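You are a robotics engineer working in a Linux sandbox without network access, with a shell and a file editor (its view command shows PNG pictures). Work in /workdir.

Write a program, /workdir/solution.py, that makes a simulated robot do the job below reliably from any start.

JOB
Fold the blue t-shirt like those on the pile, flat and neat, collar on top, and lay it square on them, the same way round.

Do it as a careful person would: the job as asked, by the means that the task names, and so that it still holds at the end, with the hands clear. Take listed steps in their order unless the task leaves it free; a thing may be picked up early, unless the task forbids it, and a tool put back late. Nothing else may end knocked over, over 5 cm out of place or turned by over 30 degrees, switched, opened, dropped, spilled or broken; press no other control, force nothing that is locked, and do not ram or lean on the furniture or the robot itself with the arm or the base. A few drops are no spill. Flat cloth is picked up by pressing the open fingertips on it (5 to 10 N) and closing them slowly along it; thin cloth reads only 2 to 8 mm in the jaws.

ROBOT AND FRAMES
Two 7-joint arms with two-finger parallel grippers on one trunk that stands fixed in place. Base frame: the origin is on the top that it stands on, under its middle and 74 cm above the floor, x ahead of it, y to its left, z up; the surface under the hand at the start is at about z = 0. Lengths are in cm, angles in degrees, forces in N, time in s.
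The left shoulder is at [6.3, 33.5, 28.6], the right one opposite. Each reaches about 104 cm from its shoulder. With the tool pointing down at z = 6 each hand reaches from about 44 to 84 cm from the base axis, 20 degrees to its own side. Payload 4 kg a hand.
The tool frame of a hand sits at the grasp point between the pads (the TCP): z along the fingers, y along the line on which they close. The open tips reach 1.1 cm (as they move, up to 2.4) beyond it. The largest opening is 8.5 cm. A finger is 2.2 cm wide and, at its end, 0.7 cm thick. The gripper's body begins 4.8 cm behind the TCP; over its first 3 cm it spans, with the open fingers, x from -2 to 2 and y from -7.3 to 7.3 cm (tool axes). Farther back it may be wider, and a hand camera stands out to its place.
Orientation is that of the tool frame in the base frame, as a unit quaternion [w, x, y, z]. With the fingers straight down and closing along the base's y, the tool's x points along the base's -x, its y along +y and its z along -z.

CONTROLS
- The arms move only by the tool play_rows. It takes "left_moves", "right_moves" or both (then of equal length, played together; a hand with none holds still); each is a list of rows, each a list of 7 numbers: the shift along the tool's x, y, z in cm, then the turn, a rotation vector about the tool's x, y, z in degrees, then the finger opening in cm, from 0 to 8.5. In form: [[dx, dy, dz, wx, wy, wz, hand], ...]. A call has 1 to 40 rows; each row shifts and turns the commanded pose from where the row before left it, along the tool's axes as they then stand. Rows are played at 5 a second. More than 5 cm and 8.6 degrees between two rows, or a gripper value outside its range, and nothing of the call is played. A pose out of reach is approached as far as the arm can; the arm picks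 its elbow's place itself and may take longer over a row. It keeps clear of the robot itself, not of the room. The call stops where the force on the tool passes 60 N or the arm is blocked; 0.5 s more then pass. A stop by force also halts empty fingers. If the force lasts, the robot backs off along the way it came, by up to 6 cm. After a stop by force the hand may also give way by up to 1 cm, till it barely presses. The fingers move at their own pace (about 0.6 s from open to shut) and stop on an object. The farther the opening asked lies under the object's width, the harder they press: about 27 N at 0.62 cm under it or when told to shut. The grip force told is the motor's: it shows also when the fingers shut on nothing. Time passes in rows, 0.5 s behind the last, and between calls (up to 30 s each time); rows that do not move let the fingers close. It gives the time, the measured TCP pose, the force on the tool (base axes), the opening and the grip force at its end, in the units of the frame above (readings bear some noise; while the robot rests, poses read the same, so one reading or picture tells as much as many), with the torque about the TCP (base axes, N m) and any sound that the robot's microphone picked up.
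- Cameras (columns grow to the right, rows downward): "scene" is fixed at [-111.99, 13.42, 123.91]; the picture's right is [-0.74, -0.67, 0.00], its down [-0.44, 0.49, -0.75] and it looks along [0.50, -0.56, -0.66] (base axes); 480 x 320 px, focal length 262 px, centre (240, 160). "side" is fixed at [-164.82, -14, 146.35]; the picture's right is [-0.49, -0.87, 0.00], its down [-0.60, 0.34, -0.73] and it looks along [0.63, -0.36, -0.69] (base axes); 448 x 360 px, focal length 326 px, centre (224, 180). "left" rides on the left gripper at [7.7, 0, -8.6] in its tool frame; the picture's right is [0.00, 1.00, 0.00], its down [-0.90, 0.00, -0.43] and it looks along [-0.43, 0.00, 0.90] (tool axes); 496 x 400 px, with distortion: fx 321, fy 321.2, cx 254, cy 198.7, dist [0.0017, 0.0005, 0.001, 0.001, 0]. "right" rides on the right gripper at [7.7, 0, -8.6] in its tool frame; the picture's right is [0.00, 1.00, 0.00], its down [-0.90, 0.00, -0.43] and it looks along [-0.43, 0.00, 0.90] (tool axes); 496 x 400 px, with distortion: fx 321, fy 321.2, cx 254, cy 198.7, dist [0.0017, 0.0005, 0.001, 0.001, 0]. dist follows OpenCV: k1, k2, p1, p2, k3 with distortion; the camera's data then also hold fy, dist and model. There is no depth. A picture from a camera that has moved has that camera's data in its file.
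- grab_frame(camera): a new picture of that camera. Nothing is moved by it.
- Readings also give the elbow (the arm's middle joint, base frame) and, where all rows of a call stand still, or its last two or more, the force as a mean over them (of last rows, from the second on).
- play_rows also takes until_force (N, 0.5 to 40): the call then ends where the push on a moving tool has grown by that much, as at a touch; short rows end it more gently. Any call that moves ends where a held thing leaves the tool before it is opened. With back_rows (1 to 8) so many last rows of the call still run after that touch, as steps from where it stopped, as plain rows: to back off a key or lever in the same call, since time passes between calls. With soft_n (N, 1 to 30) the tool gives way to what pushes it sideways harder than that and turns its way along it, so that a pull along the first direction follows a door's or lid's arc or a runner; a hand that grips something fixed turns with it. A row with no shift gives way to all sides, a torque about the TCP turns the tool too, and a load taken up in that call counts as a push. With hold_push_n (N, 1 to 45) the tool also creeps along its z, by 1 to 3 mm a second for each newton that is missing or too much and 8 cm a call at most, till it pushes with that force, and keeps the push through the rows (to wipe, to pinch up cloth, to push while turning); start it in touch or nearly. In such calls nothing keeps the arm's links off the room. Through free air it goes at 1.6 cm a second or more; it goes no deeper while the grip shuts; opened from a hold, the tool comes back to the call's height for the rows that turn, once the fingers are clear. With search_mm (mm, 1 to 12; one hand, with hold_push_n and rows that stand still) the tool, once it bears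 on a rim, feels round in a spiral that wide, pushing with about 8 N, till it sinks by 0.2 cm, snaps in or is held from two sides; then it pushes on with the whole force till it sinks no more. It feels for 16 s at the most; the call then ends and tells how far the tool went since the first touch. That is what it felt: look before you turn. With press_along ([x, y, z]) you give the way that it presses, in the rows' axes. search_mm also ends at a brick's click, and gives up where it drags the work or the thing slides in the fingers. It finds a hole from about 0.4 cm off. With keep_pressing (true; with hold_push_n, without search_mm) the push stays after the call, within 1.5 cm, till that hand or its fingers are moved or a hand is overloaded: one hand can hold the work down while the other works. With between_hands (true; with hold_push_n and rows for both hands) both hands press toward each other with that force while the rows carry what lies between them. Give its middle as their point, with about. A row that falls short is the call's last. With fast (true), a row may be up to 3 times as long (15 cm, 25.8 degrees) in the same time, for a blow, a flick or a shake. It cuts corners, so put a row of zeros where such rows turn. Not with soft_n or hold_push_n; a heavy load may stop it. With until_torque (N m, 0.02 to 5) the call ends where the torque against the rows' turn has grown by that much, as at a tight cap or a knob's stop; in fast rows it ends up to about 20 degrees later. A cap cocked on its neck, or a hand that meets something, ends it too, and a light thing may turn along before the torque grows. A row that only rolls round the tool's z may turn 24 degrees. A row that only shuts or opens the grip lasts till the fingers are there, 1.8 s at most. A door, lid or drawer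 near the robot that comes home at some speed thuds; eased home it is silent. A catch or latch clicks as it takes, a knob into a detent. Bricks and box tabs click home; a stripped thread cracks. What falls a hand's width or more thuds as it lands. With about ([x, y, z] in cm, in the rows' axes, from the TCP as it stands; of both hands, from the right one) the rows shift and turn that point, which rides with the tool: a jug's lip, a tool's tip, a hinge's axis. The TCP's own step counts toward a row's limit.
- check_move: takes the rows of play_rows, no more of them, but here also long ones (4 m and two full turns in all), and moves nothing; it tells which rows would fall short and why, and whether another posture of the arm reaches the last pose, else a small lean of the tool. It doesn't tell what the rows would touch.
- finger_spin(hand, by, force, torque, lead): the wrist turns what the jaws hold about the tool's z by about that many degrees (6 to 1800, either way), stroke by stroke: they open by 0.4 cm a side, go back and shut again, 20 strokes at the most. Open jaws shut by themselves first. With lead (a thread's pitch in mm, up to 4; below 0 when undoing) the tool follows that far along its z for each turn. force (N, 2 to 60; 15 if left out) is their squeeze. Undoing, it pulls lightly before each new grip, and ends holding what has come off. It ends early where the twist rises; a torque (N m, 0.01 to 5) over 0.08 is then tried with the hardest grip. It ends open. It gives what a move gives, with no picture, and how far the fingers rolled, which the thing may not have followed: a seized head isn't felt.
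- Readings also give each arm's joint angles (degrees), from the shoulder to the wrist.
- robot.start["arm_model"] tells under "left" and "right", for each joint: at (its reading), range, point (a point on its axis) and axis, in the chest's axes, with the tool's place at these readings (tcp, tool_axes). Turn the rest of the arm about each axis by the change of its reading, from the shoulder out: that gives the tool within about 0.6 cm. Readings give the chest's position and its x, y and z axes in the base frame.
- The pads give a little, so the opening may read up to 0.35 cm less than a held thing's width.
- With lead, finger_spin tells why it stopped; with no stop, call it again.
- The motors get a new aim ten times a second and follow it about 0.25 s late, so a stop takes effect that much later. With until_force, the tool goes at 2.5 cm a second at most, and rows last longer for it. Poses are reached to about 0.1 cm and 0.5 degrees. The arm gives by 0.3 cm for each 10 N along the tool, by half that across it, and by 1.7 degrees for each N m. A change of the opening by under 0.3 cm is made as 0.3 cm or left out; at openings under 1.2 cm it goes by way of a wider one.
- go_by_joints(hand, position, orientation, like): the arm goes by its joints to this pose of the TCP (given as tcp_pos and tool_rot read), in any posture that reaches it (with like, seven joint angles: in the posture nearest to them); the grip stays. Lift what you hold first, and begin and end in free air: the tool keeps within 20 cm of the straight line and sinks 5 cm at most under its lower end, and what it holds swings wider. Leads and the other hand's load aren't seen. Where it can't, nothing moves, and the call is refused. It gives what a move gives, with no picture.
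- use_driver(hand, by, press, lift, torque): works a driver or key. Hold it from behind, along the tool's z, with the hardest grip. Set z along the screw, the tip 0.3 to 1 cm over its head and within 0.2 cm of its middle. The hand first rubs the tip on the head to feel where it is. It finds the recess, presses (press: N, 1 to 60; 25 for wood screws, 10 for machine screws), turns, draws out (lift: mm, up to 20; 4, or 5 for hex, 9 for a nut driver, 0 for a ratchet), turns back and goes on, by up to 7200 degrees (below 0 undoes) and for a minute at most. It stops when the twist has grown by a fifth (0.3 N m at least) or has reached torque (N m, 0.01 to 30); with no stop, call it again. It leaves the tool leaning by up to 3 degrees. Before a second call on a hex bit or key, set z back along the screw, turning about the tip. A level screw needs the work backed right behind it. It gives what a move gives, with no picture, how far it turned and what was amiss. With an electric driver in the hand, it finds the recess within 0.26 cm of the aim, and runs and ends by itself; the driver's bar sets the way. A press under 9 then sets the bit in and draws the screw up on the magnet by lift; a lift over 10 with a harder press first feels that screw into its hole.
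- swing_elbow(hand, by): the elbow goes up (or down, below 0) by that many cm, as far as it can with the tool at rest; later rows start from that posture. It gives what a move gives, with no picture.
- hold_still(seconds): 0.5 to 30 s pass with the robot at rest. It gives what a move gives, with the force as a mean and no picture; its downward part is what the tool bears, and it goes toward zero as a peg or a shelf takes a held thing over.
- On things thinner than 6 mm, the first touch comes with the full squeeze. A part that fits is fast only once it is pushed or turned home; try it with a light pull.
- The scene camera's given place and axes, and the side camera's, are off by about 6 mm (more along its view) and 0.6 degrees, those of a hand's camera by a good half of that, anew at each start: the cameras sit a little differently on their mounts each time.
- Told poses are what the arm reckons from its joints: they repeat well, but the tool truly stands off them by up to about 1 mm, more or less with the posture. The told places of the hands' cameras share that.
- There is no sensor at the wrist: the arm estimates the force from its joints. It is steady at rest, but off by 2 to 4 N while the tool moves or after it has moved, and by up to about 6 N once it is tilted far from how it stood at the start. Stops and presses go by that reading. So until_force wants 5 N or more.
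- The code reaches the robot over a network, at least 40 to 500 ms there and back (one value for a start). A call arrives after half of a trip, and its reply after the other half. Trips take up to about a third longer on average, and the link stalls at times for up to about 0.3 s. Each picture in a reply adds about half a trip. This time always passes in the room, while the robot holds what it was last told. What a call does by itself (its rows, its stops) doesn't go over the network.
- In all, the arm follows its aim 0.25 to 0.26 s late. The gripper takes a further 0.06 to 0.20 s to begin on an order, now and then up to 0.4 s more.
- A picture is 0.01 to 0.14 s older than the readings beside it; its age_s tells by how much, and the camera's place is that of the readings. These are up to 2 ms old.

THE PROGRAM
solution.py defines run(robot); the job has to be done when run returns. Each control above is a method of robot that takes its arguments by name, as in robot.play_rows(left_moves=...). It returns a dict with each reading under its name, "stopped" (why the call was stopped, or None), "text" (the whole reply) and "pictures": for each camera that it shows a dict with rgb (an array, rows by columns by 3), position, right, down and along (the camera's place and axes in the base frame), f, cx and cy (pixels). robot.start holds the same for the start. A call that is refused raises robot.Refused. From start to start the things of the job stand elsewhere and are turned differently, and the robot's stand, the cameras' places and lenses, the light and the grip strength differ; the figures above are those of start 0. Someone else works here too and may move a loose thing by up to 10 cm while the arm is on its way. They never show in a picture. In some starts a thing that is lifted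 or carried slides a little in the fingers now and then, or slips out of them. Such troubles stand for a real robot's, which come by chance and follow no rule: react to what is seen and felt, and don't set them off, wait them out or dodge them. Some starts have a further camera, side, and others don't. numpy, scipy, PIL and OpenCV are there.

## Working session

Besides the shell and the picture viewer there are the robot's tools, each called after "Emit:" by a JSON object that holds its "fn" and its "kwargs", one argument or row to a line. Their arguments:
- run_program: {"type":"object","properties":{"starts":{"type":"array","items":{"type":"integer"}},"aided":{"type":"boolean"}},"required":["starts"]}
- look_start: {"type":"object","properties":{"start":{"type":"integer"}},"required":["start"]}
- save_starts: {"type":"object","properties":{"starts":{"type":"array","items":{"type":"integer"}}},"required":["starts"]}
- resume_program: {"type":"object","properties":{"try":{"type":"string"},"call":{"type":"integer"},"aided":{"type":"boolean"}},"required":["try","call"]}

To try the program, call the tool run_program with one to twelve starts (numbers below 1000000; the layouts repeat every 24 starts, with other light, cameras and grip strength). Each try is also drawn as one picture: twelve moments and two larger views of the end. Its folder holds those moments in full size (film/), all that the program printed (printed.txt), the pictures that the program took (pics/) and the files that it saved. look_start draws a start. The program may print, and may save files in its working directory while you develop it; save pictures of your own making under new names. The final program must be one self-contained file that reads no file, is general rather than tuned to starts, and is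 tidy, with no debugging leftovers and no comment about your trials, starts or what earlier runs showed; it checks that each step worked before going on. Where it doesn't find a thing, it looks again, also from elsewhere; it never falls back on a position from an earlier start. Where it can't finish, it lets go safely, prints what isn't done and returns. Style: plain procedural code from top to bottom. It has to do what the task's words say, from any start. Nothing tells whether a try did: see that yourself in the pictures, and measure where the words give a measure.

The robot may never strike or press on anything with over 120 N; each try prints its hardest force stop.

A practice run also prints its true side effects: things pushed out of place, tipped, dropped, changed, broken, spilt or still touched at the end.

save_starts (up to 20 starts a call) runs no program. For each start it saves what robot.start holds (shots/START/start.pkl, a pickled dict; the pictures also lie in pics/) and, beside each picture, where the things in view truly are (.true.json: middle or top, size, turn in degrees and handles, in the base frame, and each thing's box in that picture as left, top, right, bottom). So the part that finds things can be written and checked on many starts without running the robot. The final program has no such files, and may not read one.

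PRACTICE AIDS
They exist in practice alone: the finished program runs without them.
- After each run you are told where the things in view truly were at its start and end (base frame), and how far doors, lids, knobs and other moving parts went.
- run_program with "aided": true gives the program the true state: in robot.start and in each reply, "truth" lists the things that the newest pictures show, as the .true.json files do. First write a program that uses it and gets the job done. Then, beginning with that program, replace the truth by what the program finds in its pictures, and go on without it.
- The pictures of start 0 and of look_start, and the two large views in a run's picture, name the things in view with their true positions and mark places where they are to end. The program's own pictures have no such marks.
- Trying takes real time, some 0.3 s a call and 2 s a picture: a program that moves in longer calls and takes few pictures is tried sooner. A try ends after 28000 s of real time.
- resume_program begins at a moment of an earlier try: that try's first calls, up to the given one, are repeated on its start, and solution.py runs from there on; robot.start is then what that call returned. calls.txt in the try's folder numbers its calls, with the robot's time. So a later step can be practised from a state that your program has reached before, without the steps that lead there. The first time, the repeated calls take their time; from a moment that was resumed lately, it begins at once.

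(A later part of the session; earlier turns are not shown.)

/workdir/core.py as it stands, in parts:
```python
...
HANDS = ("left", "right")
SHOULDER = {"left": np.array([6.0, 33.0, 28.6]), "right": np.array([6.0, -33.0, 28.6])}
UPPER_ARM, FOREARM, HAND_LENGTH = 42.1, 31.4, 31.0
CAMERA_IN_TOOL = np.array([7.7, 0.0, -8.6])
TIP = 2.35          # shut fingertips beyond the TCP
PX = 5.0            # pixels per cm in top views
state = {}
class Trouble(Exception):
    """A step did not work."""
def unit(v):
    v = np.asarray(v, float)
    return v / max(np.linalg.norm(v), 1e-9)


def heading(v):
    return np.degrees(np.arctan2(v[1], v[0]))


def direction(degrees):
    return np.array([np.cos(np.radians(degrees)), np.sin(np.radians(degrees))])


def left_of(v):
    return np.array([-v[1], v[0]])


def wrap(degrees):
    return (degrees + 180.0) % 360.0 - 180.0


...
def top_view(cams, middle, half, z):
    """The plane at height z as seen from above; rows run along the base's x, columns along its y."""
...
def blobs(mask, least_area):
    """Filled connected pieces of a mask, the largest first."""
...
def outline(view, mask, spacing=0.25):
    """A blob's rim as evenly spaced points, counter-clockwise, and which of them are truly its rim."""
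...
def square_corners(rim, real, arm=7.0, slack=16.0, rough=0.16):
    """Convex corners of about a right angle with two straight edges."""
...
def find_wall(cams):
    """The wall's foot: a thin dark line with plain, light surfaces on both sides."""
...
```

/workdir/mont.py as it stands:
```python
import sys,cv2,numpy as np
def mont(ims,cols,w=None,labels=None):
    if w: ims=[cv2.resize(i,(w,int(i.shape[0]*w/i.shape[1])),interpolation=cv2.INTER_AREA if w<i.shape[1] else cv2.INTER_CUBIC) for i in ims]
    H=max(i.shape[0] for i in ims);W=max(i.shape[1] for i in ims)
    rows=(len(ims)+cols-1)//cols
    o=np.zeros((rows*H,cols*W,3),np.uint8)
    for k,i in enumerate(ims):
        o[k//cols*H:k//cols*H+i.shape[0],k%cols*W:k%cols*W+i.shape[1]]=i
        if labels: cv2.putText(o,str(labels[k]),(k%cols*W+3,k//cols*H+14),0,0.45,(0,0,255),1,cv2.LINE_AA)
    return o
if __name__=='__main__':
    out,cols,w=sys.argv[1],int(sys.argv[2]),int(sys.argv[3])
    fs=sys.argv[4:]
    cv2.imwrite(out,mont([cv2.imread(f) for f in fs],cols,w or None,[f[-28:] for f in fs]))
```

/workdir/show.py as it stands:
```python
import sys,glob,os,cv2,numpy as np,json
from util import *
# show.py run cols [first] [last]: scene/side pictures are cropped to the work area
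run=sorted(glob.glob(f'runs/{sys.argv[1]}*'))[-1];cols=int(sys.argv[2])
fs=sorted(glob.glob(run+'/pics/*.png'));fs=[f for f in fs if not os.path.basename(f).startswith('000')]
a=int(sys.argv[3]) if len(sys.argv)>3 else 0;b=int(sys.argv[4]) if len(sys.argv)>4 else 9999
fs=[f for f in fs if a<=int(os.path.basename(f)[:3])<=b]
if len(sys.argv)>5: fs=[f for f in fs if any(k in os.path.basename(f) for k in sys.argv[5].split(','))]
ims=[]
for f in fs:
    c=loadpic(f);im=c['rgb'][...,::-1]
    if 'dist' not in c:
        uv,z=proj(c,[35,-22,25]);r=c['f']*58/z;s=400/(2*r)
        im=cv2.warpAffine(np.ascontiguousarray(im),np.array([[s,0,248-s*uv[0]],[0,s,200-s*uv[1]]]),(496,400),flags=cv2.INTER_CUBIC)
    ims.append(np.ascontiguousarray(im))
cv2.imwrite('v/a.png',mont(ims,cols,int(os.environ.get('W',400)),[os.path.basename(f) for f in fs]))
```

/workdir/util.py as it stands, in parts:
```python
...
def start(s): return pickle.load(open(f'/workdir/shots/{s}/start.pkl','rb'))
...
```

View /workdir/v/a.png

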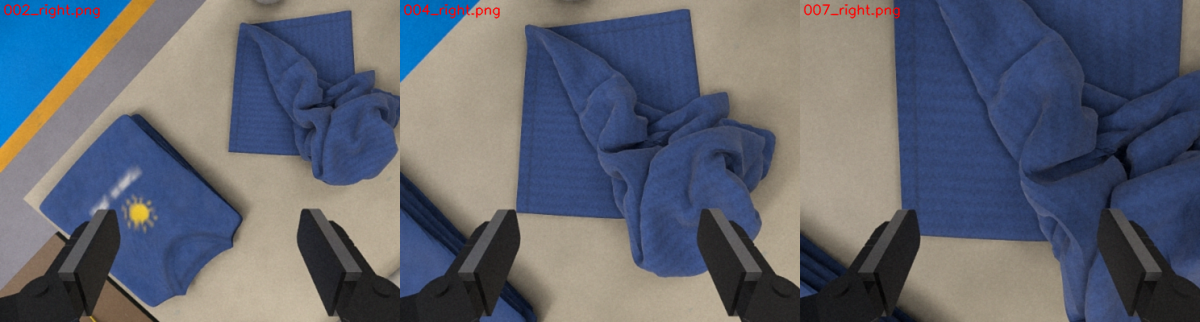

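```bash
cd /workdir; cat > motion.py <<'EOF'


# ---------------------------------------------------------------- moving
# A pose is [x, y, z, lean x, lean y, yaw]: the fingers lean from straight down toward
# (lean x, lean y), in degrees, and the yaw is not wrapped, as the wrist has end stops.

def rotation(pose):
    pose = np.asarray(pose, float)
    lean = Rotation.from_rotvec(pose[..., [4, 3, 2]] * [1, -1, 0], degrees=True)
    spin = Rotation.from_rotvec(pose[..., [5, 5, 5]] * [0, 0, 1], degrees=True)
    return lean * spin * Rotation.from_euler("y", 180, degrees=True)


def other(hand):
    return HANDS[hand == "left"]


def note(reply):
    """Take over the readings of a reply."""
    for hand in HANDS:
        tcp = np.array(reply[hand + "_tcp_pos"], float)
        turn = Rotation.from_quat(np.roll(reply[hand + "_tool_rot"], -1))
        axis = turn.apply([0, 0, 1])
        lean = unit(axis[:2]) * np.degrees(np.arccos(np.clip(-axis[2], -1, 1)))
        yaw = heading((Rotation.from_rotvec([-lean[1], lean[0], 0], degrees=True) * turn).apply([-1, 0, 0]))
        if hand in state["pose"]:
            expected = state["pose"][hand][5]
        else:
            last_joint = reply[hand + "_joint angles"][6] * (1 if hand == "right" else -1)
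            expected = heading(tcp - HAND_LENGTH * axis - SHOULDER[hand]) + 180 + last_joint
        state["pose"][hand] = np.r_[tcp, lean, expected + wrap(yaw - expected)]
        state["opening"][hand] = reply[hand + "_opening"]
    state["reply"] = reply
    return reply


def from_wall(xy):
    return state["wall"][1] - np.asarray(xy)[..., :2] @ state["wall"][0]


def arm_joints(hand, poses):
    """Elbow and wrist of an arm that keeps its elbow up, the tool's axis, and the wrist's distance."""
    axis = rotation(poses).apply([0, 0, 1])
    wrist = poses[:, :3] - HAND_LENGTH * axis
    span = np.linalg.norm(wrist - SHOULDER[hand], axis=1, keepdims=True)
    out = (wrist - SHOULDER[hand]) / span
    up = np.array([0, 0, 1.0]) - out * out[:, 2:]
    up /= np.maximum(np.linalg.norm(up, axis=1, keepdims=True), 1e-6)
    held = np.clip(span, 11, UPPER_ARM + FOREARM - 0.1)
    ahead = (UPPER_ARM ** 2 - FOREARM ** 2 + held ** 2) / (2 * held)
    elbow = SHOULDER[hand] + out * ahead + up * np.sqrt(np.maximum(UPPER_ARM ** 2 - ahead ** 2, 0))
    return elbow, wrist, axis, span[:, 0]


def arm_points(hand, poses):
    """Points along the arm, from the shoulder to the gripper's body."""
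    elbow, wrist, axis, _ = arm_joints(hand, poses)
    shoulder, palm = np.broadcast_to(SHOULDER[hand], elbow.shape), poses[:, :3] - 7 * axis
    links = ((shoulder, elbow, 6), (elbow, wrist, 5), (wrist, palm, 4))
    return np.stack([shoulder] + [a + (b - a) * (i + 1) / n for a, b, n in links for i in range(n)], 1)


def strain(hand, poses, beside=None):
    """How near each pose takes the arm to its limits, the wall, the table, the mast and the other arm."""
    def over(x):
        return np.maximum(x, 0) ** 2

    elbow, wrist, axis, span = arm_joints(hand, poses)
    points = arm_points(hand, poses)
    camera = poses[:, :3] + rotation(poses).apply(CAMERA_IN_TOOL)
    forearm = (wrist - elbow) / np.linalg.norm(wrist - elbow, axis=1, keepdims=True)
    bend = np.degrees(np.arccos(np.clip((forearm * axis).sum(1), -1, 1)))
    out = wrist - SHOULDER[hand]
    roll = poses[:, 5] - np.degrees(np.arctan2(out[:, 1], out[:, 0]))
    cost = 4 * over(span - 69.5) + 4 * over(27.5 - span) + 0.3 * over(bend - 106)
    cost += over(17 - np.hypot(out[:, 0], out[:, 1])) + 0.2 * over(np.abs(roll - 180) - 155)
    cost += 0.02 * over(np.abs(poses[:, 5] - roll) - 110)
    cost += 3 * over(9 - from_wall(points).min(1)) + 3 * over(6 - from_wall(camera))
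    cost += 3 * over(np.minimum(poses[:, 2] + 3, 9) - camera[:, 2])
    cost += 2 * over(12.5 - np.hypot(points[..., 0], points[..., 1]).min(1))
    rival = SHOULDER[other(hand)] + np.outer([-24, -16, -8, 0], [0, 0, 1])
    if beside is not None:
        rival = np.vstack([rival, arm_points(other(hand), beside[None])[0]])
    own = np.concatenate([points, camera[:, None]], 1)
    cost += over(16 - np.linalg.norm(own[:, :, None] - rival, axis=-1).min((1, 2)))
    return cost


def carry_pose(hand, xyz, yaw, beside=None, like=None, lean=(0.0, 0.0)):
    """The least strained pose at a point, leaning any way."""
    size, way = [a.ravel() for a in np.meshgrid(np.arange(0, 101, 4.0), np.radians(np.arange(0, 360, 7.5)))]
    poses = np.c_[np.tile(xyz, (len(size), 1)), size * np.cos(way), size * np.sin(way), np.full(len(size), yaw)]
    cost = strain(hand, poses, beside) + 0.003 * ((poses[:, 3:5] - lean) ** 2).sum(1)
    if like is not None:
        cost += 0.003 * ((poses[:, 3:5] - like[3:5]) ** 2).sum(1)
    return poses[cost.argmin()]


def level_pose(hand, xyz, yaws, beside=None, like=None):
    """The least strained pose at a point with both fingertips level."""
    yaw, size = [a.ravel() for a in np.meshgrid(np.asarray(yaws, float), np.arange(-60, 61, 2.5))]
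    poses = np.c_[np.tile(xyz, (len(yaw), 1)), (size * direction(yaw)).T, yaw]
    cost = strain(hand, poses, beside) + 0.003 * size ** 2
    if like is not None:
        cost += 0.0002 * (yaw - like) ** 2
    return poses[cost.argmin()]


def view_pose(hand, xy, height, yaws, beside=None):
    """The least strained pose whose camera looks steeply down on a point of the table."""
    yaw, size, slant = [a.ravel() for a in np.meshgrid(
        np.asarray(yaws, float), np.arange(-50, 31, 5.0), np.arange(-15, 16, 7.5))]
    poses = np.c_[np.zeros((len(yaw), 3)), (size * direction(yaw) + slant * direction(yaw + 90)).T, yaw]
    sight = rotation(poses).apply(SIGHT_IN_TOOL)
    poses[:, :3] = np.r_[xy, 0] - height * sight - rotation(poses).apply(CAMERA_IN_TOOL)
    cost = strain(hand, poses, beside) + 40 * (1 + sight[:, 2])
    return poses[cost.argmin()]


def moved(pose, shift):
    return pose + np.r_[shift, 0, 0, 0]


def steps_through(ways, pace):
    """Cut the hands' ways, given by equally many poses, into poses one row apart."""
    at_now = {hand: state["pose"][hand] for hand in ways}
    steps = {hand: [] for hand in ways}
    for leg in zip(*ways.values()):
        goal = dict(zip(ways, leg))
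        changes = [goal[hand] - at_now[hand] for hand in ways]
        count = int(np.ceil(max(max(np.linalg.norm(c[:3]) / pace, np.linalg.norm(c[3:5]) / 9.0,
                                    abs(c[5]) / 15.0, 0.01) for c in changes)))
        for hand, change in zip(ways, changes):
            steps[hand] += [at_now[hand] + change * (i + 1) / count for i in range(count)]
        at_now = goal
    return steps


def play(steps, grips=None, **options):
    """Play poses one row apart; grips holds an opening, or one for each row, for a hand."""
    count = len(next(iter(steps.values())))
    grips = {hand: np.broadcast_to((grips or {}).get(hand, state["grip"][hand]), count) for hand in steps}
    for first in range(0, count, 40):
        moves = {}
        for hand, poses in steps.items():
            rows, before = [], state["pose"][hand]
            for pose, grip in zip(poses[first:first + 40], grips[hand][first:first + 40]):
                back = rotation(before).inv()
                rows.append([*back.apply(pose[:3] - before[:3]).tolist(),
                             *(back * rotation(pose)).as_rotvec(degrees=True).tolist(), float(grip)])
                before = pose
            moves[hand + "_moves"] = rows
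            state["grip"][hand] = rows[-1][6]
            state["pose"][hand] = before
        reply = note(state["robot"].play_rows(**moves, **(options or {"fast": True})))
        log("play")
        if reply["stopped"] and "until_force" not in options:
            raise Trouble("a move was stopped: %s" % reply["stopped"])


def travel(ways, grips=None, pace=5.0):
    play(steps_through(ways, pace), grips)


def picture(hand):
    reply = state["robot"].grab_frame(camera=hand)
    log_truth(reply)
    cam = dict(reply["pictures"][hand])
    cam["position"] = np.asarray(cam["position"], float)
    return cam


def touch_height(pose):
    """Height of the TCP over a surface on which the fingertips rest."""
    lean = np.radians(np.linalg.norm(pose[3:5]))
    return TIP * np.cos(lean) + 1.0 * np.sin(lean)


def pinch(poses, gap=4.0, surface=0.0):
    """Come down on the cloth with open fingers and gather it between them."""
    low = {hand: np.r_[pose[:2], surface + touch_height(pose), pose[3:]] for hand, pose in poses.items()}
    steps = steps_through({hand: [moved(pose, [0, 0, 2.5])] for hand, pose in low.items()}, 5.0)
    coming = len(next(iter(steps.values())))
    heights = [1.0, 0.3, -0.1, -0.12, -0.1, -0.06, -0.02, 0.02, 0.05, 0.07, 0.09]
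    for hand, pose in low.items():
        steps[hand] += [moved(pose, [0, 0, h]) for h in heights]
    closing = np.r_[[gap] * (coming + 4), np.linspace(gap, 0, 6)[1:], 0, 0]
    play(steps, {hand: closing for hand in poses})
EOF
cat > dbg.py <<'EOF'


import time
T0 = time.time()
TB = {}
def table(ang, D, pile):
    n = direction(ang); t = left_of(n)
    TB.update(n=n, t=t, D=D, u0=np.array(pile[:2]) @ t, ang=ang); state['wall'] = (n, D)
def T(u, w, z=None):
    p = TB['t'] * (u + TB['u0']) + TB['n'] * (TB['D'] - w)
    return p if z is None else np.r_[p, z]
def UW(p):
    p = np.array(p, float)
    if not TB: return p[:3].round(1).tolist()
    return np.r_[p[:2] @ TB['t'] - TB['u0'], TB['D'] - p[:2] @ TB['n'], p[2:3]].round(1).tolist()
def log(tag):
    r = state['reply']
    print(f"[{time.time()-T0:.0f}s t={r.get('t')}] {tag}", r['stopped'] or '', *[f"{h[0]}:{UW(r[h+'_tcp_pos'])} {state['pose'][h][3:].round().astype(int).tolist()} Fz{r[h+'_ft_force'][2]} o{r[h+'_opening']}" for h in HANDS], *[f'{k}: {v}' for k, v in r.items() if 'reach' in k or 'sound' in k or 'short' in k or 'clear' in k], flush=True)
    print('      J', *[f"{np.round(r[h+'_joint angles']).astype(int).tolist()} dE{np.linalg.norm(arm_joints(h,state['pose'][h][None])[0][0]-r[h+'_elbow']):.0f} c{strain(h,state['pose'][h][None],state['pose'][other(h)])[0]:.0f}" for h in HANDS])
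def log_truth(r):
    for t in r.get('truth', []):
        if t['name'] == 'blue t-shirt':
            s = f"   own {[UW(c) for c in t['own_corners']]} neck {UW(t['neck'])} open {t['lies_open']} top {t['top_z']}"
            if s != state.get('tr'): print(s); state['tr'] = s
def begin(robot):
    state.update(robot=robot, pose={}, opening={}, grip={})
    note(robot.start)
    state['grip'] = {h: (0.0 if state['opening'][h] < 1.5 else min(8.5, state['opening'][h])) for h in HANDS}
def snap(*cams):
    for c in cams:
        try: picture(c)
        except state['robot'].Refused: pass
def C(h, u, w, z, yaw, beside=None, like=None, **k):
    return carry_pose(h, T(u, w, z), yaw + TB['ang'], beside, like, **k)
def pair(ways):
    """ways: list of ((u,w,z,yaw) left, (u,w,z,yaw) right)"""
    out = {'left': [], 'right': []}; l, r = state['pose']['left'], state['pose']['right']
    for a, b in ways:
        r0 = C('right', *b, like=r)
        l = C('left', *a, beside=r0, like=l); r = C('right', *b, beside=l, like=r)
        out['left'].append(l); out['right'].append(r)
    return out
def hold(s):
    note(state['robot'].hold_still(seconds=s)); log('hold')
EOF
python3 - <<'EOF'
s=open('/workdir/core.py').read()
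s=s.replace("TIP = 2.35 ","SIGHT_IN_TOOL = np.array([-0.25, 0.0, 0.97])    # the middle of what the fingers leave of the picture\nTIP = 2.35 ")
open('/workdir/core.py','w').write(s)
EOF
cat > mk.sh <<'EOF'
#!/bin/bash
cat core.py motion.py dbg.py "$@" > solution.py && python3 -c "import ast;ast.parse(open('solution.py').read())"
EOF
chmod +x mk.sh
cat > e1.py <<'EOF'


def hem_corner(cams, near, reach=8):
    v = top_view(cams, near, 22, 0.2)
    found = []
    for b in blobs(v['blue'], 30):
        found += square_corners(*outline(v, b))
    found = [c for c in found if np.linalg.norm(c['tip'] - near) < reach]
    print('   corners', [(UW(c['tip']), round(c['flaw'], 2)) for c in found])
    return min(found, key=lambda c: c['flaw']) if found else None

def run(robot):
    begin(robot)
    P = robot.start['pictures']
    n, D = find_wall([P['left'], P['right']])
    tr = robot.start['truth']
    pile = max((t for t in tr if t['name'].startswith('folded')), key=lambda t: t['centre'][2])
    table(heading(n), D, pile['centre'])
    shirt = [t for t in tr if t['name'] == 'blue t-shirt'][0]
    A, B = [np.array(c[:2]) for c in shirt['own_corners'][:2]]
    print('wall', heading(n), D, 'A', UW(A), 'B', UW(B), 'R', UW(SHOULDER['right']), 'pole', UW([0, 0]), 'L', UW(SHOULDER['left']))
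    ang = TB['ang']
    yaws = np.arange(-120, 400, 15.0)
    pr = view_pose('right', np.array(pile['centre'][:2]), 50, yaws[abs(yaws - state['pose']['right'][5]) < 100])
    pl = view_pose('left', (A + B) / 2 + 4 * n, 52, yaws[abs(yaws - state['pose']['left'][5]) < 130], pr)
    travel({'left': [pl], 'right': [pr]}, {'left': 8.5, 'right': 8.5}, 9)
    cl = picture('left'); picture('right')
    a = hem_corner([cl], A); b = hem_corner([cl], B)
    spot = lambda c: c['tip'] + 2.8 * (c['back'] + c['ahead'])
    pa = spot(a) if a else A + 4 * unit(shirt['centre'][:2] - A)
    pb = spot(b) if b else B + 4 * unit(shirt['centre'][:2] - B)
    park = carry_pose('right', T(-2, 58, 35), state['pose']['right'][5])
    gl = level_pose('left', np.r_[pa, 2.4], np.arange(-90, 200, 5.0), park, like=60)
    up = lambda p, d: moved(p, -d * rotation(p).apply([0, 0, 1]))
    travel({'left': [moved(gl, [0, 0, 30]), moved(gl, [0, 0, 14])], 'right': [park, park]}, None, 9)
    a = hem_corner([picture('left')], A) or a
    if a: gl[:2] = spot(a)
    pinch({'left': gl})
    gr = level_pose('right', np.r_[pb, 2.4], np.arange(-60, 300, 5.0), like=80)
    ua, wa = UW(gl)[:2]
    wait = carry_pose('left', T(ua + 6, wa - 8, 12), gl[5] + 20, beside=moved(gr, [0, 0, 10]))
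    gr = level_pose('right', np.r_[pb, 2.4], np.arange(-60, 300, 5.0), wait, like=80)
    travel({'left': [moved(gl, [0, 0, 6]), wait]})
    mid = carry_pose('right', T(35, 55, 35), (gr[5] + park[5]) / 2, wait)
    travel({'right': [mid, moved(gr, [0, 0, 14])]}, None, 9)
    b = hem_corner([picture('right')], B) or b
    if b: gr[:2] = spot(b)
    snap('scene')
    pinch({'right': gr})
    ub, wb = UW(gr)[:2]
    pole = UW([0, 0]); uc = 56.0 if pole[1] > 55 else min(42.0, pole[0] - 30)
    yl, yr = wait[5] - ang, gr[5] - ang
    el, er = min(yl + 120, 230), min(yr + 220, 290)
    um = (ua + ub) / 2
    ways = [((ua + 6, wa - 10, 16, yl), (ub - 2, wb, 10, yr))]
    for k, (t, z, wm) in enumerate([(50, 22, 34), (90, 32, 30), (135, 44, 28), (180, 58, 24)]):
        c, s = np.cos(np.radians(t)), np.sin(np.radians(t)); f = t / 180; u = um + (uc - um) * f; r = 17 + 4 * f
        ways.append(((u - r * c, wm - r * s, z, yl + (el - yl) * f), (u + r * c, wm + r * s, z, yr + (er - yr) * f)))
    ways += [((uc + 21.5, 14, 82, el), (uc - 21.5, 14, 82, er))]
    travel(pair(ways))
    snap('scene', 'side')
    ways = [((uc + 21.5, w, z, el), (uc - 21.5, w, z, er)) for w, z in [(6, 78), (6, 69), (20, 54), (33, 40), (46, 26), (49, 18)]]
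    travel(pair(ways))
    snap('scene')
    ways = [((uc + 21.5, w, z, el), (uc - 21.5, w, z, er)) for w, z in [(49, 6)]]
    travel(pair(ways))
    play({h: [state['pose'][h]] * 2 for h in HANDS}, {h: 4.0 for h in HANDS})
    pr = view_pose('right', T(uc - 5, 24), 55, [ang + 180])
    pl = carry_pose('left', T(uc + 30, 25, 45), ang + 120, pr)
    travel({'left': [moved(state['pose']['left'], [0, 0, 15]), pl], 'right': [moved(state['pose']['right'], [0, 0, 15]), pr]}, {h: [4.0] * 0 or 8.5 for h in HANDS}, 9)
    snap('right', 'scene')
EOF
./mk.sh e1.py
cat > fake.py <<'EOF'
# kinematic stand-in for the robot: checks rows and prints strains
import sys,json,numpy as np,importlib
from util import *
from scipy.spatial.transform import Rotation as R
class Fake:
    class Refused(Exception): pass
    def __init__(s,n):
        s.start=start(n);tr=[]
        for c in ('scene','side','left','right'):
            try: tr+=json.load(open(f'shots/{n}/pics/000_{c}.true.json'))['things']
            except Exception: pass
        s.start['truth']=tr;s.r=dict(s.start);s.t=0
    def play_rows(s,fast=False,**k):
        r=dict(s.r);n=0
        for h in ('left','right'):
            rows=k.get(h+'_moves')
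            if not rows: continue
            n=len(rows);assert n<=40
            p=np.array(r[h+'_tcp_pos'],float);q=R.from_quat(np.roll(r[h+'_tool_rot'],-1))
            for x in rows:
                m=3 if fast else 1
                assert np.linalg.norm(x[:3])<=5*m and np.linalg.norm(x[3:6])<=8.6*m and 0<=x[6]<=8.5,x
                p=p+q.apply(x[:3]);q=q*R.from_rotvec(x[3:6],degrees=True)
            r[h+'_tcp_pos']=p.tolist();r[h+'_tool_rot']=np.roll(q.as_quat(),1).tolist();r[h+'_opening']=max(.36,x[6])
        s.t+=n*.2+.7;r['t']=round(s.t,1);s.r=r;return r
    def hold_still(s,seconds): s.t+=seconds;return s.r
    def grab_frame(s,camera):
        if camera not in s.start['pictures']: raise s.Refused()
        return {'pictures':s.start['pictures']}
if __name__=='__main__':
    import solution
    for n in sys.argv[1:]:
        print('=====',n);solution.TB.clear();solution.run(Fake(int(n)))
EOF
python3 fake.py 24 15 7 | sed -e 's/ Fz[-0-9.]*//g' -e 's/J \[.*\] dE[0-9]* \(c[0-9]*\) \[.*\] dE[0-9]*/\1/' | awk '/^      /{printf "%s\n",$0;next}{printf "\n%s",$0}' | grep -v '^$'
```

```text
===== 24
wall 45.0 44.625 A [21.8, 45.2] B [58.6, 47.8] R [51.3, 63.7, 28.6] pole [78.9, 44.6] L [98.0, 17.0, 28.6]
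[0s t=1.7] play  l:[42.6, 33.5, 41.1] [-10, -17, 60] o8.5 r:[2.8, 43.1, 39.8] [-4, -14, 75] o8.5      c0 c0
   corners []
   corners []
[0s t=3.4] play  l:[25.4, 43.5, 16.4] [-2, -17, 85] o8.5 r:[-2.0, 58.0, 35.0] [0, 0, 75] o8.5      c16 c0
   corners []
[0s t=6.9] play  l:[25.4, 43.5, 2.6] [-2, -17, 85] o0.36 r:[-2.0, 58.0, 35.0] [0, 0, 75] o8.5      c0 c0
[0s t=8.6] play  l:[31.4, 35.5, 12.0] [-5, -6, 105] o0.36 r:[-2.0, 58.0, 35.0] [0, 0, 75] o8.5      c0 c0
[0s t=11.1] play  l:[31.4, 35.5, 12.0] [-5, -6, 105] o0.36 r:[55.3, 45.5, 16.4] [3, -20, 100] o8.5      c1 c1
   corners []
[1s t=14.6] play  l:[31.4, 35.5, 12.0] [-5, -6, 105] o0.36 r:[55.3, 45.5, 2.6] [3, -20, 100] o0.36      c0 c0
[1s t=20.5] play  l:[63.5, 14.0, 82.0] [63, -8, 225] o0.36 r:[20.5, 14.0, 82.0] [71, 9, 320] o0.36      c1 c0
[1s t=25.0] play  l:[63.5, 49.0, 18.0] [-16, 2, 225] o0.36 r:[20.5, 49.0, 18.0] [5, -6, 320] o0.36      c0 c0
[1s t=26.3] play  l:[63.5, 49.0, 6.0] [-16, 2, 225] o0.36 r:[20.5, 49.0, 6.0] [5, -6, 320] o0.36      c0 c0
[1s t=27.4] play  l:[63.5, 49.0, 6.0] [-16, 2, 225] o4.0 r:[20.5, 49.0, 6.0] [5, -6, 320] o4.0      c0 c0
[1s t=29.9] play  l:[72.0, 25.0, 45.0] [0, 0, 165] o8.5 r:[37.0, 29.7, 44.8] [11, 11, 225] o8.5      c0 c0
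===== 15
wall 0.5 64.125 A [22.2, 42.6] B [58.9, 46.5] R [26.2, 58.4, 28.6] pole [59.2, 64.1] L [92.1, 57.8, 28.6]
[1s t=1.5] play  l:[45.5, 37.7, 41.8] [-7, -13, 60] o8.5 r:[4.9, 38.4, 39.8] [-7, -13, 60] o8.5      c0 c0
   corners []
   corners []
[2s t=3.2] play  l:[25.9, 41.1, 16.4] [0, 0, 70] o8.5 r:[-2.0, 58.0, 35.0] [0, 0, 60] o8.5      c8 c0
   corners []
[2s t=6.7] play  l:[25.9, 41.1, 2.4] [0, 0, 70] o0.36 r:[-2.0, 58.0, 35.0] [0, 0, 60] o8.5      c0 c0
[2s t=8.8] play  l:[31.9, 33.1, 12.0] [-27, -35, 90] o0.36 r:[-2.0, 58.0, 35.0] [0, 0, 60] o8.5      c0 c0
[2s t=11.3] play  l:[31.9, 33.1, 12.0] [-27, -35, 90] o0.36 r:[55.7, 44.1, 16.4] [0, 0, 90] o8.5      c3 c3
   corners []
[2s t=14.8] play  l:[31.9, 33.1, 12.0] [-27, -35, 90] o0.36 r:[55.7, 44.1, 2.4] [0, 0, 90] o0.36      c0 c0
[2s t=20.9] play  l:[77.5, 14.0, 82.0] [59, -24, 210] o0.36 r:[34.5, 14.0, 82.0] [62, 17, 291] o0.36      c0 c0
[2s t=25.4] play  l:[77.5, 49.0, 18.0] [2, 4, 210] o0.36 r:[34.5, 49.0, 18.0] [-8, -8, 290] o0.36      c0 c0
[2s t=26.7] play  l:[77.5, 49.0, 6.0] [0, 20, 210] o0.36 r:[34.5, 49.0, 6.0] [-20, -20, 290] o0.36      c0 c0
[2s t=27.8] play  l:[77.5, 49.0, 6.0] [0, 20, 210] o4.0 r:[34.5, 49.0, 6.0] [-20, -20, 290] o4.0      c0 c0
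[2s t=30.5] play  l:[86.0, 25.0, 45.0] [0, 0, 121] o8.5 r:[51.0, 29.7, 44.8] [15, 0, 180] o8.5      c0 c0
===== 7
wall 44.5 44.875 A [20.8, 45.6] B [57.3, 51.4] R [30.8, 63.7, 28.6] pole [58.5, 44.9] L [77.8, 17.5, 28.6]
[3s t=1.7] play  l:[40.6, 39.0, 41.8] [-8, -13, 60] o8.5 r:[1.5, 43.6, 39.8] [-7, -13, 60] o8.5      c0 c0
   corners []
   corners []
[3s t=3.4] play  l:[24.6, 44.2, 16.4] [-1, -2, 70] o8.5 r:[-2.0, 58.0, 35.0] [0, 0, 60] o8.5      c0 c0
   corners []
[3s t=6.9] play  l:[24.6, 44.2, 2.5] [-1, -2, 70] o0.36 r:[-2.0, 58.0, 35.0] [0, 0, 60] o8.5      c0 c0
[3s t=8.6] play  l:[30.6, 36.2, 12.0] [-20, -3, 90] o0.36 r:[-2.0, 58.0, 35.0] [0, 0, 60] o8.5      c0 c0
[3s t=11.7] play  l:[30.6, 36.2, 12.0] [-20, -3, 90] o0.36 r:[54.2, 48.9, 16.4] [33, 23, 215] o8.5      c0 c46
   corners []
[3s t=15.2] play  l:[30.6, 36.2, 12.0] [-20, -3, 90] o0.36 r:[54.2, 48.9, 2.5] [33, 23, 215] o0.36      c0 c47
[3s t=23.3] play  l:[50.0, 14.0, 82.0] [75, -10, 210] o0.36 r:[7.0, 14.0, 82.0] [63, 26, 335] o0.36      c35 c2
[4s t=28.2] play  l:[50.0, 49.0, 18.0] [-24, 14, 210] o0.36 r:[7.0, 49.0, 18.0] [2, -12, 334] o0.36      c0 c0
[4s t=29.5] play  l:[50.0, 49.0, 6.0] [-24, 14, 210] o0.36 r:[7.0, 49.0, 6.0] [0, -12, 334] o0.36      c0 c0
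[4s t=30.6] play  l:[50.0, 49.0, 6.0] [-24, 14, 210] o4.0 r:[7.0, 49.0, 6.0] [0, -12, 334] o4.0      c0 c0
[4s t=33.3] play  l:[58.5, 25.0, 45.0] [0, 0, 164] o8.5 r:[23.5, 29.7, 44.8] [11, 11, 224] o8.5      c0 c0
```

Emit:
{"fn": "run_program", "kwargs": {
  "starts": [24,15,5],
  "aided": true
}}

```text
start 24: the program ran to its end; ended at 42 s after 21 calls; force stops 0; side effects: none; picture: runs/010_start24/film.png
truly, at the start (base frame, cm): blue t-shirt middle [32.8, -20.2, 3.3], its own corners (two of the hem, then the upper outer ends) [[40.0, -40.8, 0.2], [12.1, -16.6, 0.2], [34.7, -7.3, 0.1], [42.3, -17.0, 0.1]], the middle of its top edge [35.7, -17.9, 7.3], 25% lying open; folded blue t-shirt middle [53.4, -58.2, 2.9], turned -44.0 degrees; folded blue t-shirt middle [54.3, -56.6, 0.9], turned -46.0 degrees
truly, at the end (base frame, cm): blue t-shirt middle [27.7, 4.4, 2.2], its own corners (two of the hem, then the upper outer ends) [[6.0, -11.1, 2.2], [23.1, 16.4, 1.1], [33.3, -0.9, 0.4], [33.2, 15.7, 6.8]], the middle of its top edge [36.8, 19.0, 0.2], 24% lying open
] Fz0.1 o0.32 r:[-2.0, 57.9, 35.1] [0, 0, 75] Fz1.6 o8.53
      J [67, 63, 30, 41, -35, 81, 28] dE5 c0 [-34, 32, 10, 55, -5, 93, -62] dE1 c0
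[69s t=19.9] play  l:[31.9, 36.6, 11.8] [-6, -6, 105] Fz0.0 o0.32 r:[52.4, 47.7, 17.4] [7, -25, 104] Fz1.5 o8.53 right hand out of reach, approached as far as the arm can: row 9 (row 9: the arm would meet the other arm; short by 1.7 cm and 2.0 degrees)
      J [67, 63, 30, 41, -35, 81, 28] dE5 c0 [-47, -35, -91, 131, -13, 61, -109] dE23 c0
   own [[29.8, 37.3, 8.0], [58.5, 48.0, 0.2], [49.2, 25.3, 0.1], [37.0, 26.7, 0.1]] neck [41.1, 31.8, 7.3] open 0.2 top 13.1
   corners [([58.5, 47.9], np.float64(0.49))]
[85s t=21.9] play  l:[31.9, 36.6, 11.8] [-6, -6, 105] Fz0.0 o0.32 r:[53.9, 47.5, 8.7] [7, -26, 105] Fz0.4 o4.05 right hand out of reach, approached as far as the arm can: row 3 (row 3: the arm would meet the robot's body; short by 3.7 cm and 1.0 degrees)
      J [67, 63, 30, 41, -35, 81, 28] dE5 c0 [-59, -45, -110, 136, -28, 48, -104] dE23 c0
[157s t=30.7] play  l:[63.3, 13.9, 82.1] [63, -8, 225] Fz0.2 o0.28 r:[20.6, 13.8, 81.9] [71, 9, 325] Fz-0.2 o0.0
      J [131, -1, 38, 38, 71, 108, -91] dE1 c2 [-17, 24, -96, 37, 78, 77, 111] dE12 c0
   own [[62.3, 10.5, 80.5], [70.1, 18.2, 37.9], [53.7, 24.6, 4.7], [64.5, 12.2, 27.3]] neck [66.5, 14.4, 12.9] open 0.08 top 82.7
   own [[62.2, 10.4, 80.5], [70.0, 18.0, 37.9], [53.0, 22.9, 4.5], [64.9, 12.0, 27.3]] neck [67.2, 14.2, 12.9] open 0.08 top 82.7
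[191s t=35.8] play  l:[63.3, 49.0, 17.9] [-16, 2, 225] Fz-0.1 o0.28 r:[20.2, 49.0, 17.9] [3, -12, 325] Fz1.7 o0.0
      J [100, 35, 36, 90, -35, 72, -98] dE9 c0 [-64, 56, -100, 120, 65, 89, 88] dE35 c0
   own [[65.2, 47.6, 14.6], [74.1, 16.5, 0.9], [54.7, 21.7, 0.4], [66.5, 10.0, 6.9]] neck [66.3, 5.2, 0.2] open 0.23 top 16.8
[211s t=38.0] play  l:[63.6, 48.9, 6.1] [-16, 2, 225] Fz0.7 o0.28 r:[20.4, 49.0, 6.1] [3, -12, 325] Fz0.2 o0.0
      J [97, 45, 30, 97, -43, 58, -89] dE9 c0 [-58, 67, -85, 129, 82, 81, 75] dE36 c0
[220s t=39.4] play  l:[63.6, 48.9, 6.1] [-16, 2, 225] Fz0.7 o3.96 r:[20.5, 49.0, 6.1] [3, -12, 325] Fz0.1 o4.0
      J [97, 45, 30, 97, -43, 58, -89] dE9 c0 [-58, 67, -85, 129, 82, 81, 75] dE36 c0
[229s t=42.0] play  l:[71.9, 24.9, 44.9] [0, 0, 165] Fz0.6 o8.53 r:[37.1, 29.7, 44.9] [11, 10, 225] Fz-0.4 o8.53
      J [103, -8, 35, 86, 4, 100, -53] dE4 c0 [-71, 9, -99, 83, 5, 84, 18] dE6 c0
   own [[66.8, 48.2, 2.2], [74.2, 16.7, 1.1], [54.7, 21.7, 0.4], [66.5, 10.0, 6.8]] neck [66.3, 5.2, 0.2] open 0.24 top 8.0

start 15: the program crashed; ended at 25 s after 12 calls; force stops 0; side effects: works tee is still touched; picture: runs/010_start15/film.png
truly, at the start (base frame, cm): blue t-shirt middle [30.3, -16.8, 3.3], its own corners (two of the hem, then the upper outer ends) [[21.8, -36.8, 0.2], [17.6, -0.1, 0.2], [40.5, -8.6, 0.1], [39.5, -20.9, 0.1]], the middle of its top edge [34.1, -17.0, 7.3], 25% lying open; folded blue t-shirt middle [23.4, -59.0, 2.9], turned -88.0 degrees; folded blue t-shirt middle [25.0, -58.3, 0.9], turned -90.0 degrees
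truly, at the end (base frame, cm): blue t-shirt middle [30.7, -16.9, 3.6], its own corners (two of the hem, then the upper outer ends) [[30.7, -30.2, 11.6], [17.1, -0.5, 0.4], [40.5, -8.6, 0.1], [39.5, -20.9, 0.1]], the middle of its top edge [34.1, -17.1, 7.3], 21% lying open; folded blue t-shirt middle [25.0, -58.3, 0.9], turned -90.0 degrees; folded blue t-shirt middle [23.4, -59.0, 2.9], turned -88.0 degrees
row 3 (row 3: joint 4 at its end (1 is at the shoulder); short by 1.9 cm and 2.0 degrees)
      J [76, 59, 38, 3, -39, 115, 27] dE1 c77 [9, -30, 63, 104, 26, 90, -69] dE22 c0
   corners [([22.2, 42.6], np.float64(0.46))]
[28s t=10.9] play  l:[26.2, 42.3, 2.7] [0, -3, 80] Fz3.4 o0.35 r:[-1.9, 58.0, 34.9] [0, 0, 60] Fz-0.1 o8.5
      J [90, 68, 40, 52, -40, 69, 43] dE9 c0 [9, -29, 63, 104, 26, 90, -69] dE21 c0
[43s t=13.1] play  l:[32.2, 34.6, 11.9] [-25, -25, 100] Fz-1.0 o0.35 r:[-1.9, 58.0, 34.9] [0, 0, 60] Fz0.0 o8.5
      J [65, 54, 26, 72, -62, 71, 61] dE7 c0 [9, -29, 63, 104, 26, 90, -69] dE21 c0
[82s t=18.2] play  l:[32.2, 34.5, 11.9] [-25, -25, 100] Fz-0.5 o0.35 r:[22.8, 56.0, 34.9] [-9, -6, 72] Fz0.7 o8.5 right hand out of reach, approached as far as the arm can: row 4 (row 4: the arm would meet the robot's body; short by 4.8 cm and 3.0 degrees)
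      J [65, 54, 26, 72, -62, 71, 61] dE7 c0 [-87, -44, -16, 120, 0, 99, -33] dE37 c91
   own [[28.8, 33.7, 11.6], [58.6, 47.0, 0.4], [50.2, 23.7, 0.1], [38.0, 24.8, 0.1]] neck [41.8, 30.2, 7.3] open 0.21 top 13.1
   corners []
[99s t=20.2] play  l:[32.2, 34.5, 11.9] [-25, -25, 100] Fz-0.4 o0.35 r:[22.8, 56.5, 35.5] [-11, -5, 72] Fz16.7 o4.33 right hand out of reach, approached as far as the arm can: row 1 (row 1: the arm would meet the robot's body; short by 5.0 cm and 3.0 degrees)
      J [65, 54, 26, 72, -62, 71, 61] dE7 c0 [-87, -43, -16, 119, 1, 100, -32] dE35 c86
[138s t=25.0] play stopped in row 1 (right hand): the arm was blocked (arm near the robot's body); the commanded pose is now the measured one l:[32.2, 34.5, 11.9] [-25, -25, 100] Fz0.5 o0.35 r:[22.7, 56.0, 35.1] [-10, -5, 432] Fz0.8 o0.0
      J [42, 54, -20, 70, -24, 54, 40] dE7 c0 [-39, -36, -9, 120, 4, 101, -75] dE14 c2138
Traceback (most recent call last):
  File "solution.py", line 489, in run
    travel(pair(ways))
    ~~~~~~^^^^^^^^^^^^
  File "solution.py", line 359, in travel
    play(steps_through(ways, pace), grips)
    ~~~~^^^^^^^^^^^^^^^^^^^^^^^^^^^^^^^^^^
  File "solution.py", line 355, in play
    raise Trouble("a move was stopped: %s" % reply["stopped"])
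<run_path>.Trouble: a move was stopped: stopped in row 1 (right hand): the arm was blocked (arm near the robot's body); the commanded pose is now the measured one

start 5: the program ran to its end; ended at 44 s after 21 calls; force stops 0; side effects: none; picture: runs/010_start5/film.png
truly, at the start (base frame, cm): blue t-shirt middle [36.2, -25.6, 3.3], its own corners (two of the hem, then the upper outer ends) [[36.2, -47.4, 0.2], [17.9, -15.3, 0.2], [42.3, -14.1, 0.1], [46.3, -25.8, 0.1]], the middle of its top edge [39.7, -24.4, 7.3], 25% lying open; folded blue t-shirt middle [56.8, -60.3, 2.9], turned -48.0 degrees; folded blue t-shirt middle [58.0, -59.1, 0.9], turned -50.0 degrees
truly, at the end (base frame, cm): blue t-shirt middle [38.0, -20.7, 0.9], its own corners (two of the hem, then the upper outer ends) [[10.2, -15.3, 1.0], [43.5, -47.8, 0.8], [61.7, -29.4, 0.1], [30.3, 0.8, 0.1]], the middle of its top edge [58.8, -1.5, 0.4], 69% lying open
95] Fz3.2 o0.24 r:[-2.0, 58.0, 35.0] [0, 0, 90] Fz0.8 o8.53
      J [71, 72, 16, 40, -30, 48, 32] dE3 c0 [-30, 39, 26, 44, -16, 99, -42] dE4 c0
[39s t=14.0] play  l:[33.3, 41.9, 11.9] [-22, -28, 115] Fz-0.1 o0.24 r:[-1.9, 58.0, 35.0] [0, 0, 90] Fz1.0 o8.53
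      J [53, 62, 4, 48, -42, 66, 30] dE0 c0 [-30, 39, 26, 44, -16, 99, -42] dE4 c0
[61s t=17.6] play  l:[33.3, 42.0, 11.8] [-22, -28, 115] Fz-0.7 o0.24 r:[54.5, 43.0, 16.4] [-2, -15, 80] Fz1.0 o8.53
      J [53, 62, 4, 48, -42, 66, 30] dE0 c1 [26, 11, -31, 130, 14, 56, -167] dE4 c1
   own [[30.5, 44.3, 9.7], [59.3, 42.3, 0.2], [42.9, 24.2, 0.1], [31.8, 29.6, 0.1]] neck [37.5, 33.3, 7.3] open 0.2 top 13.1
   corners []
   own [[30.5, 44.3, 9.8], [59.3, 42.3, 0.2], [42.9, 24.2, 0.1], [31.8, 29.6, 0.1]] neck [37.5, 33.3, 7.3] open 0.2 top 13.1
[89s t=21.7] play  l:[33.3, 42.0, 11.9] [-22, -28, 115] Fz-0.9 o0.24 r:[54.5, 42.9, 2.8] [-3, -14, 80] Fz8.0 o0.27
      J [53, 62, 4, 48, -42, 66, 30] dE0 c0 [59, 33, 9, 140, 5, 21, -156] dE2 c0
[152s t=30.5] play  l:[63.6, 13.7, 81.8] [62, -16, 235] Fz-1.5 o0.24 r:[20.9, 13.8, 81.9] [71, 10, 300] Fz-0.1 o0.27
      J [108, -2, 22, 40, 60, 99, -106] dE1 c0 [40, 12, 48, 37, -19, 63, 117] dE4 c1
   own [[62.0, 9.9, 80.7], [17.1, 10.5, 82.2], [14.1, 16.0, 28.4], [62.9, 19.9, 27.1]] neck [38.3, 15.6, 18.1] open 0.1 top 82.7
   own [[62.0, 9.9, 80.7], [17.2, 10.6, 82.2], [13.8, 16.7, 28.6], [63.9, 17.5, 27.0]] neck [38.3, 14.6, 18.1] open 0.1 top 82.7
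[181s t=35.9] play  l:[63.5, 48.9, 17.9] [-9, -7, 235] Fz0.0 o0.24 r:[20.4, 48.8, 17.7] [4, 1, 300] Fz-0.1 o0.27
      J [93, 30, 22, 94, -27, 56, -115] dE5 c0 [9, 19, 43, 115, -22, 50, 167] dE7 c0
   own [[64.7, 47.7, 14.2], [18.0, 47.0, 13.9], [18.4, 21.3, 0.1], [61.9, 22.1, 0.1]] neck [40.2, 3.6, 0.4] open 0.64 top 17.2
[197s t=38.1] play  l:[63.5, 49.0, 6.0] [-10, -6, 235] Fz0.2 o0.24 r:[20.5, 48.9, 6.2] [4, 1, 300] Fz0.2 o0.27
      J [89, 41, 16, 100, -34, 42, -105] dE4 c0 [-16, 30, 13, 123, -22, 26, 166] dE3 c0
[204s t=39.6] play  l:[63.5, 49.0, 6.0] [-10, -6, 235] Fz-0.3 o4.05 r:[20.5, 48.9, 6.2] [4, 1, 300] Fz0.5 o3.97
      J [89, 41, 16, 100, -34, 42, -105] dE4 c0 [-15, 31, 13, 122, -22, 27, 166] dE3 c0
[214s t=43.0] play  l:[71.9, 25.0, 45.0] [0, 0, 165] Fz-1.2 o8.53 r:[37.2, 29.7, 44.7] [11, 10, 225] Fz-0.5 o8.53
      J [80, 0, 19, 81, 0, 100, -45] dE1 c0 [5, 0, -5, 83, -8, 85, 35] dE0 c0
   own [[64.8, 47.7, 1.0], [18.2, 47.2, 0.8], [18.4, 21.3, 0.1], [61.9, 22.1, 0.1]] neck [40.2, 3.6, 0.4] open 0.69 top 4.3
```

```bash
cd /workdir; ls runs
```

```text
003_start0
004_start24
005_start24
006_start24
007_start24
008_start24
009_start24
010_start15
010_start24
010_start5
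```

```bash
cd /workdir; python3 show.py 010_start5 4; cat runs/010_start24/printed.txt | head -20 | cut -c1-330;  cat runs/010_start15/printed.txt | head -12 | cut -c1-330; head -12 runs/010_start5/printed.txt | cut -c1-330
```

```text
wall 45.0 44.625 A [21.8, 45.2] B [58.6, 47.8] R [51.3, 63.7, 28.6] pole [78.9, 44.6] L [98.0, 17.0, 28.6]
[2s t=2.8] play  l:[42.7, 33.5, 41.1] [-10, -18, 60] Fz0.8 o8.53 r:[2.8, 43.2, 39.8] [-4, -14, 75] Fz0.7 o8.53
      J [58, 32, 15, 48, -27, 94, 70] dE2 c0 [-8, 30, 11, 51, 9, 98, -86] dE1 c0
   own [[21.8, 45.2, 0.2], [58.6, 47.8, 0.2], [49.2, 25.3, 0.1], [37.0, 26.7, 0.1]] neck [41.0, 32.0, 7.3] open 0.25 top 13.2
   corners [([21.7, 45.0], np.float64(0.56))]
   corners [([57.6, 47.7], np.float64(0.46))]
[8s t=8.3] play  l:[30.5, 41.6, 34.6] [-4, -18, 78] Fz1.0 o8.53 r:[-2.0, 57.9, 35.1] [0, 0, 75] Fz1.5 o8.53 left hand out of reach, approached as far as the arm can: row 3 (row 3: joint 4 at its end (1 is at the shoulder); short by 6.3 cm and 7.0 degrees)
      J [60, 60, 25, 3, -37, 104, 38] dE1 c64 [-34, 32, 10, 55, -5, 93, -62] dE1 c0
   corners [([21.9, 44.8], np.float64(0.62))]
[31s t=14.3] play  l:[25.8, 44.6, 2.9] [-2, -18, 85] Fz3.9 o0.36 r:[-2.0, 57.9, 35.1] [0, 0, 75] Fz1.6 o8.53
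      J [69, 71, 24, 40, -37, 60, 48] dE4 c0 [-34, 32, 10, 55, -5, 93, -62] dE1 c0
[44s t=16.2] play  l:[31.9, 36.6, 11.8] [-6, -6, 105] Fz0.1 o0.32 r:[-2.0, 57.9, 35.1] [0, 0, 75] Fz1.6 o8.53
      J [67, 63, 30, 41, -35, 81, 28] dE5 c0 [-34, 32, 10, 55, -5, 93, -62] dE1 c0
[69s t=19.9] play  l:[31.9, 36.6, 11.8] [-6, -6, 105] Fz0.0 o0.32 r:[52.4, 47.7, 17.4] [7, -25, 104] Fz1.5 o8.53 right hand out of reach, approached as far as the arm can: row 9 (row 9: the arm would meet the other arm; short by 1.7 cm and 2.0 degrees)
      J [67, 63, 30, 41, -35, 81, 28] dE5 c0 [-47, -35, -91, 131, -13, 61, -109] dE23 c0
   own [[29.8, 37.3, 8.0], [58.5, 48.0, 0.2], [49.2, 25.3, 0.1], [37.0, 26.7, 0.1]] neck [41.1, 31.8, 7.3] open 0.2 top 13.1
   corners [([58.5, 47.9], np.float64(0.49))]
[85s t=21.9] play  l:[31.9, 36.6, 11.8] [-6, -6, 105] Fz0.0 o0.32 r:[53.9, 47.5, 8.7] [7, -26, 105] Fz0.4 o4.05 right hand out of reach, approached as far as the arm can: row 3 (row 3: the arm would meet the robot's body; short by 3.7 cm and 1.0 degrees)
      J [67, 63, 30, 41, -35, 81, 28] dE5 c0 [-59, -45, -110, 136, -28, 48, -104] dE23 c0
[157s t=30.7] play  l:[63.3, 13.9, 82.1] [63, -8, 225] Fz0.2 o0.28 r:[20.6, 13.8, 81.9] [71, 9, 325] Fz-0.2 o0.0
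wall 0.5 64.125 A [22.2, 42.6] B [58.9, 46.5] R [26.2, 58.4, 28.6] pole [59.2, 64.1] L [92.1, 57.8, 28.6]
[2s t=2.0] play  l:[45.5, 37.8, 41.8] [-8, -13, 60] Fz2.1 o8.5 r:[4.9, 38.4, 39.8] [-7, -13, 60] Fz0.9 o8.5
      J [81, 24, 40, 62, -30, 95, 72] dE6 c0 [13, -7, 38, 97, 19, 90, -95] dE4 c0
   own [[22.2, 42.6, 0.2], [58.9, 46.5, 0.2], [50.2, 23.7, 0.1], [38.0, 24.8, 0.1]] neck [41.9, 30.2, 7.3] open 0.25 top 13.2
   corners [([22.3, 42.9], np.float64(0.44))]
   corners [([58.5, 46.7], np.float64(0.24))]
[5s t=5.0] play  l:[27.8, 42.4, 33.2] [-1, -4, 78] Fz2.4 o8.5 r:[-1.9, 58.1, 34.9] [0, 0, 60] Fz-0.4 o8.5 left hand out of reach, approached as far as the arm can: row 3 (row 3: joint 4 at its end (1 is at the shoulder); short by 1.9 cm and 2.0 degrees)
      J [76, 59, 38, 3, -39, 115, 27] dE1 c77 [9, -30, 63, 104, 26, 90, -69] dE22 c0
   corners [([22.2, 42.6], np.float64(0.46))]
[28s t=10.9] play  l:[26.2, 42.3, 2.7] [0, -3, 80] Fz3.4 o0.35 r:[-1.9, 58.0, 34.9] [0, 0, 60] Fz-0.1 o8.5
      J [90, 68, 40, 52, -40, 69, 43] dE9 c0 [9, -29, 63, 104, 26, 90, -69] dE21 c0
[43s t=13.1] play  l:[32.2, 34.6, 11.9] [-25, -25, 100] Fz-1.0 o0.35 r:[-1.9, 58.0, 34.9] [0, 0, 60] Fz0.0 o8.5
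wall 45.0 44.125 A [23.7, 52.0] B [59.3, 42.3] R [55.2, 63.2, 28.6] pole [82.8, 44.1] L [101.9, 16.5, 28.6]
[2s t=2.4] play  l:[46.2, 35.1, 41.2] [-5, -19, 75] Fz-0.3 o8.53 r:[4.0, 42.6, 39.8] [0, -15, 90] Fz2.0 o8.53
      J [61, 29, 11, 53, -21, 87, 52] dE1 c0 [-1, 32, 31, 50, -2, 94, -63] dE5 c0
   own [[23.7, 52.0, 0.2], [59.3, 42.3, 0.2], [42.9, 24.2, 0.1], [31.8, 29.6, 0.1]] neck [37.5, 33.3, 7.3] open 0.25 top 13.2
   corners [([23.6, 51.6], np.float64(0.32))]
   corners [([58.3, 42.2], np.float64(0.35))]
[6s t=6.4] play  l:[31.0, 47.1, 34.0] [1, -24, 91] Fz0.9 o8.53 r:[-2.0, 58.0, 35.0] [0, 0, 90] Fz0.7 o8.53 left hand out of reach, approached as far as the arm can: row 3 (row 3: joint 4 at its end (1 is at the shoulder); short by 5.0 cm and 4.0 degrees)
      J [65, 61, 18, 4, -27, 93, 22] dE1 c62 [-30, 39, 26, 44, -16, 99, -42] dE4 c0
   corners [([23.7, 51.6], np.float64(0.27))]
[27s t=12.1] play  l:[27.3, 50.0, 2.8] [2, -25, 95] Fz3.2 o0.24 r:[-2.0, 58.0, 35.0] [0, 0, 90] Fz0.8 o8.53
      J [71, 72, 16, 40, -30, 48, 32] dE3 c0 [-30, 39, 26, 44, -16, 99, -42] dE4 c0
[39s t=14.0] play  l:[33.3, 41.9, 11.9] [-22, -28, 115] Fz-0.1 o0.24 r:[-1.9, 58.0, 35.0] [0, 0, 90] Fz1.0 o8.53
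```

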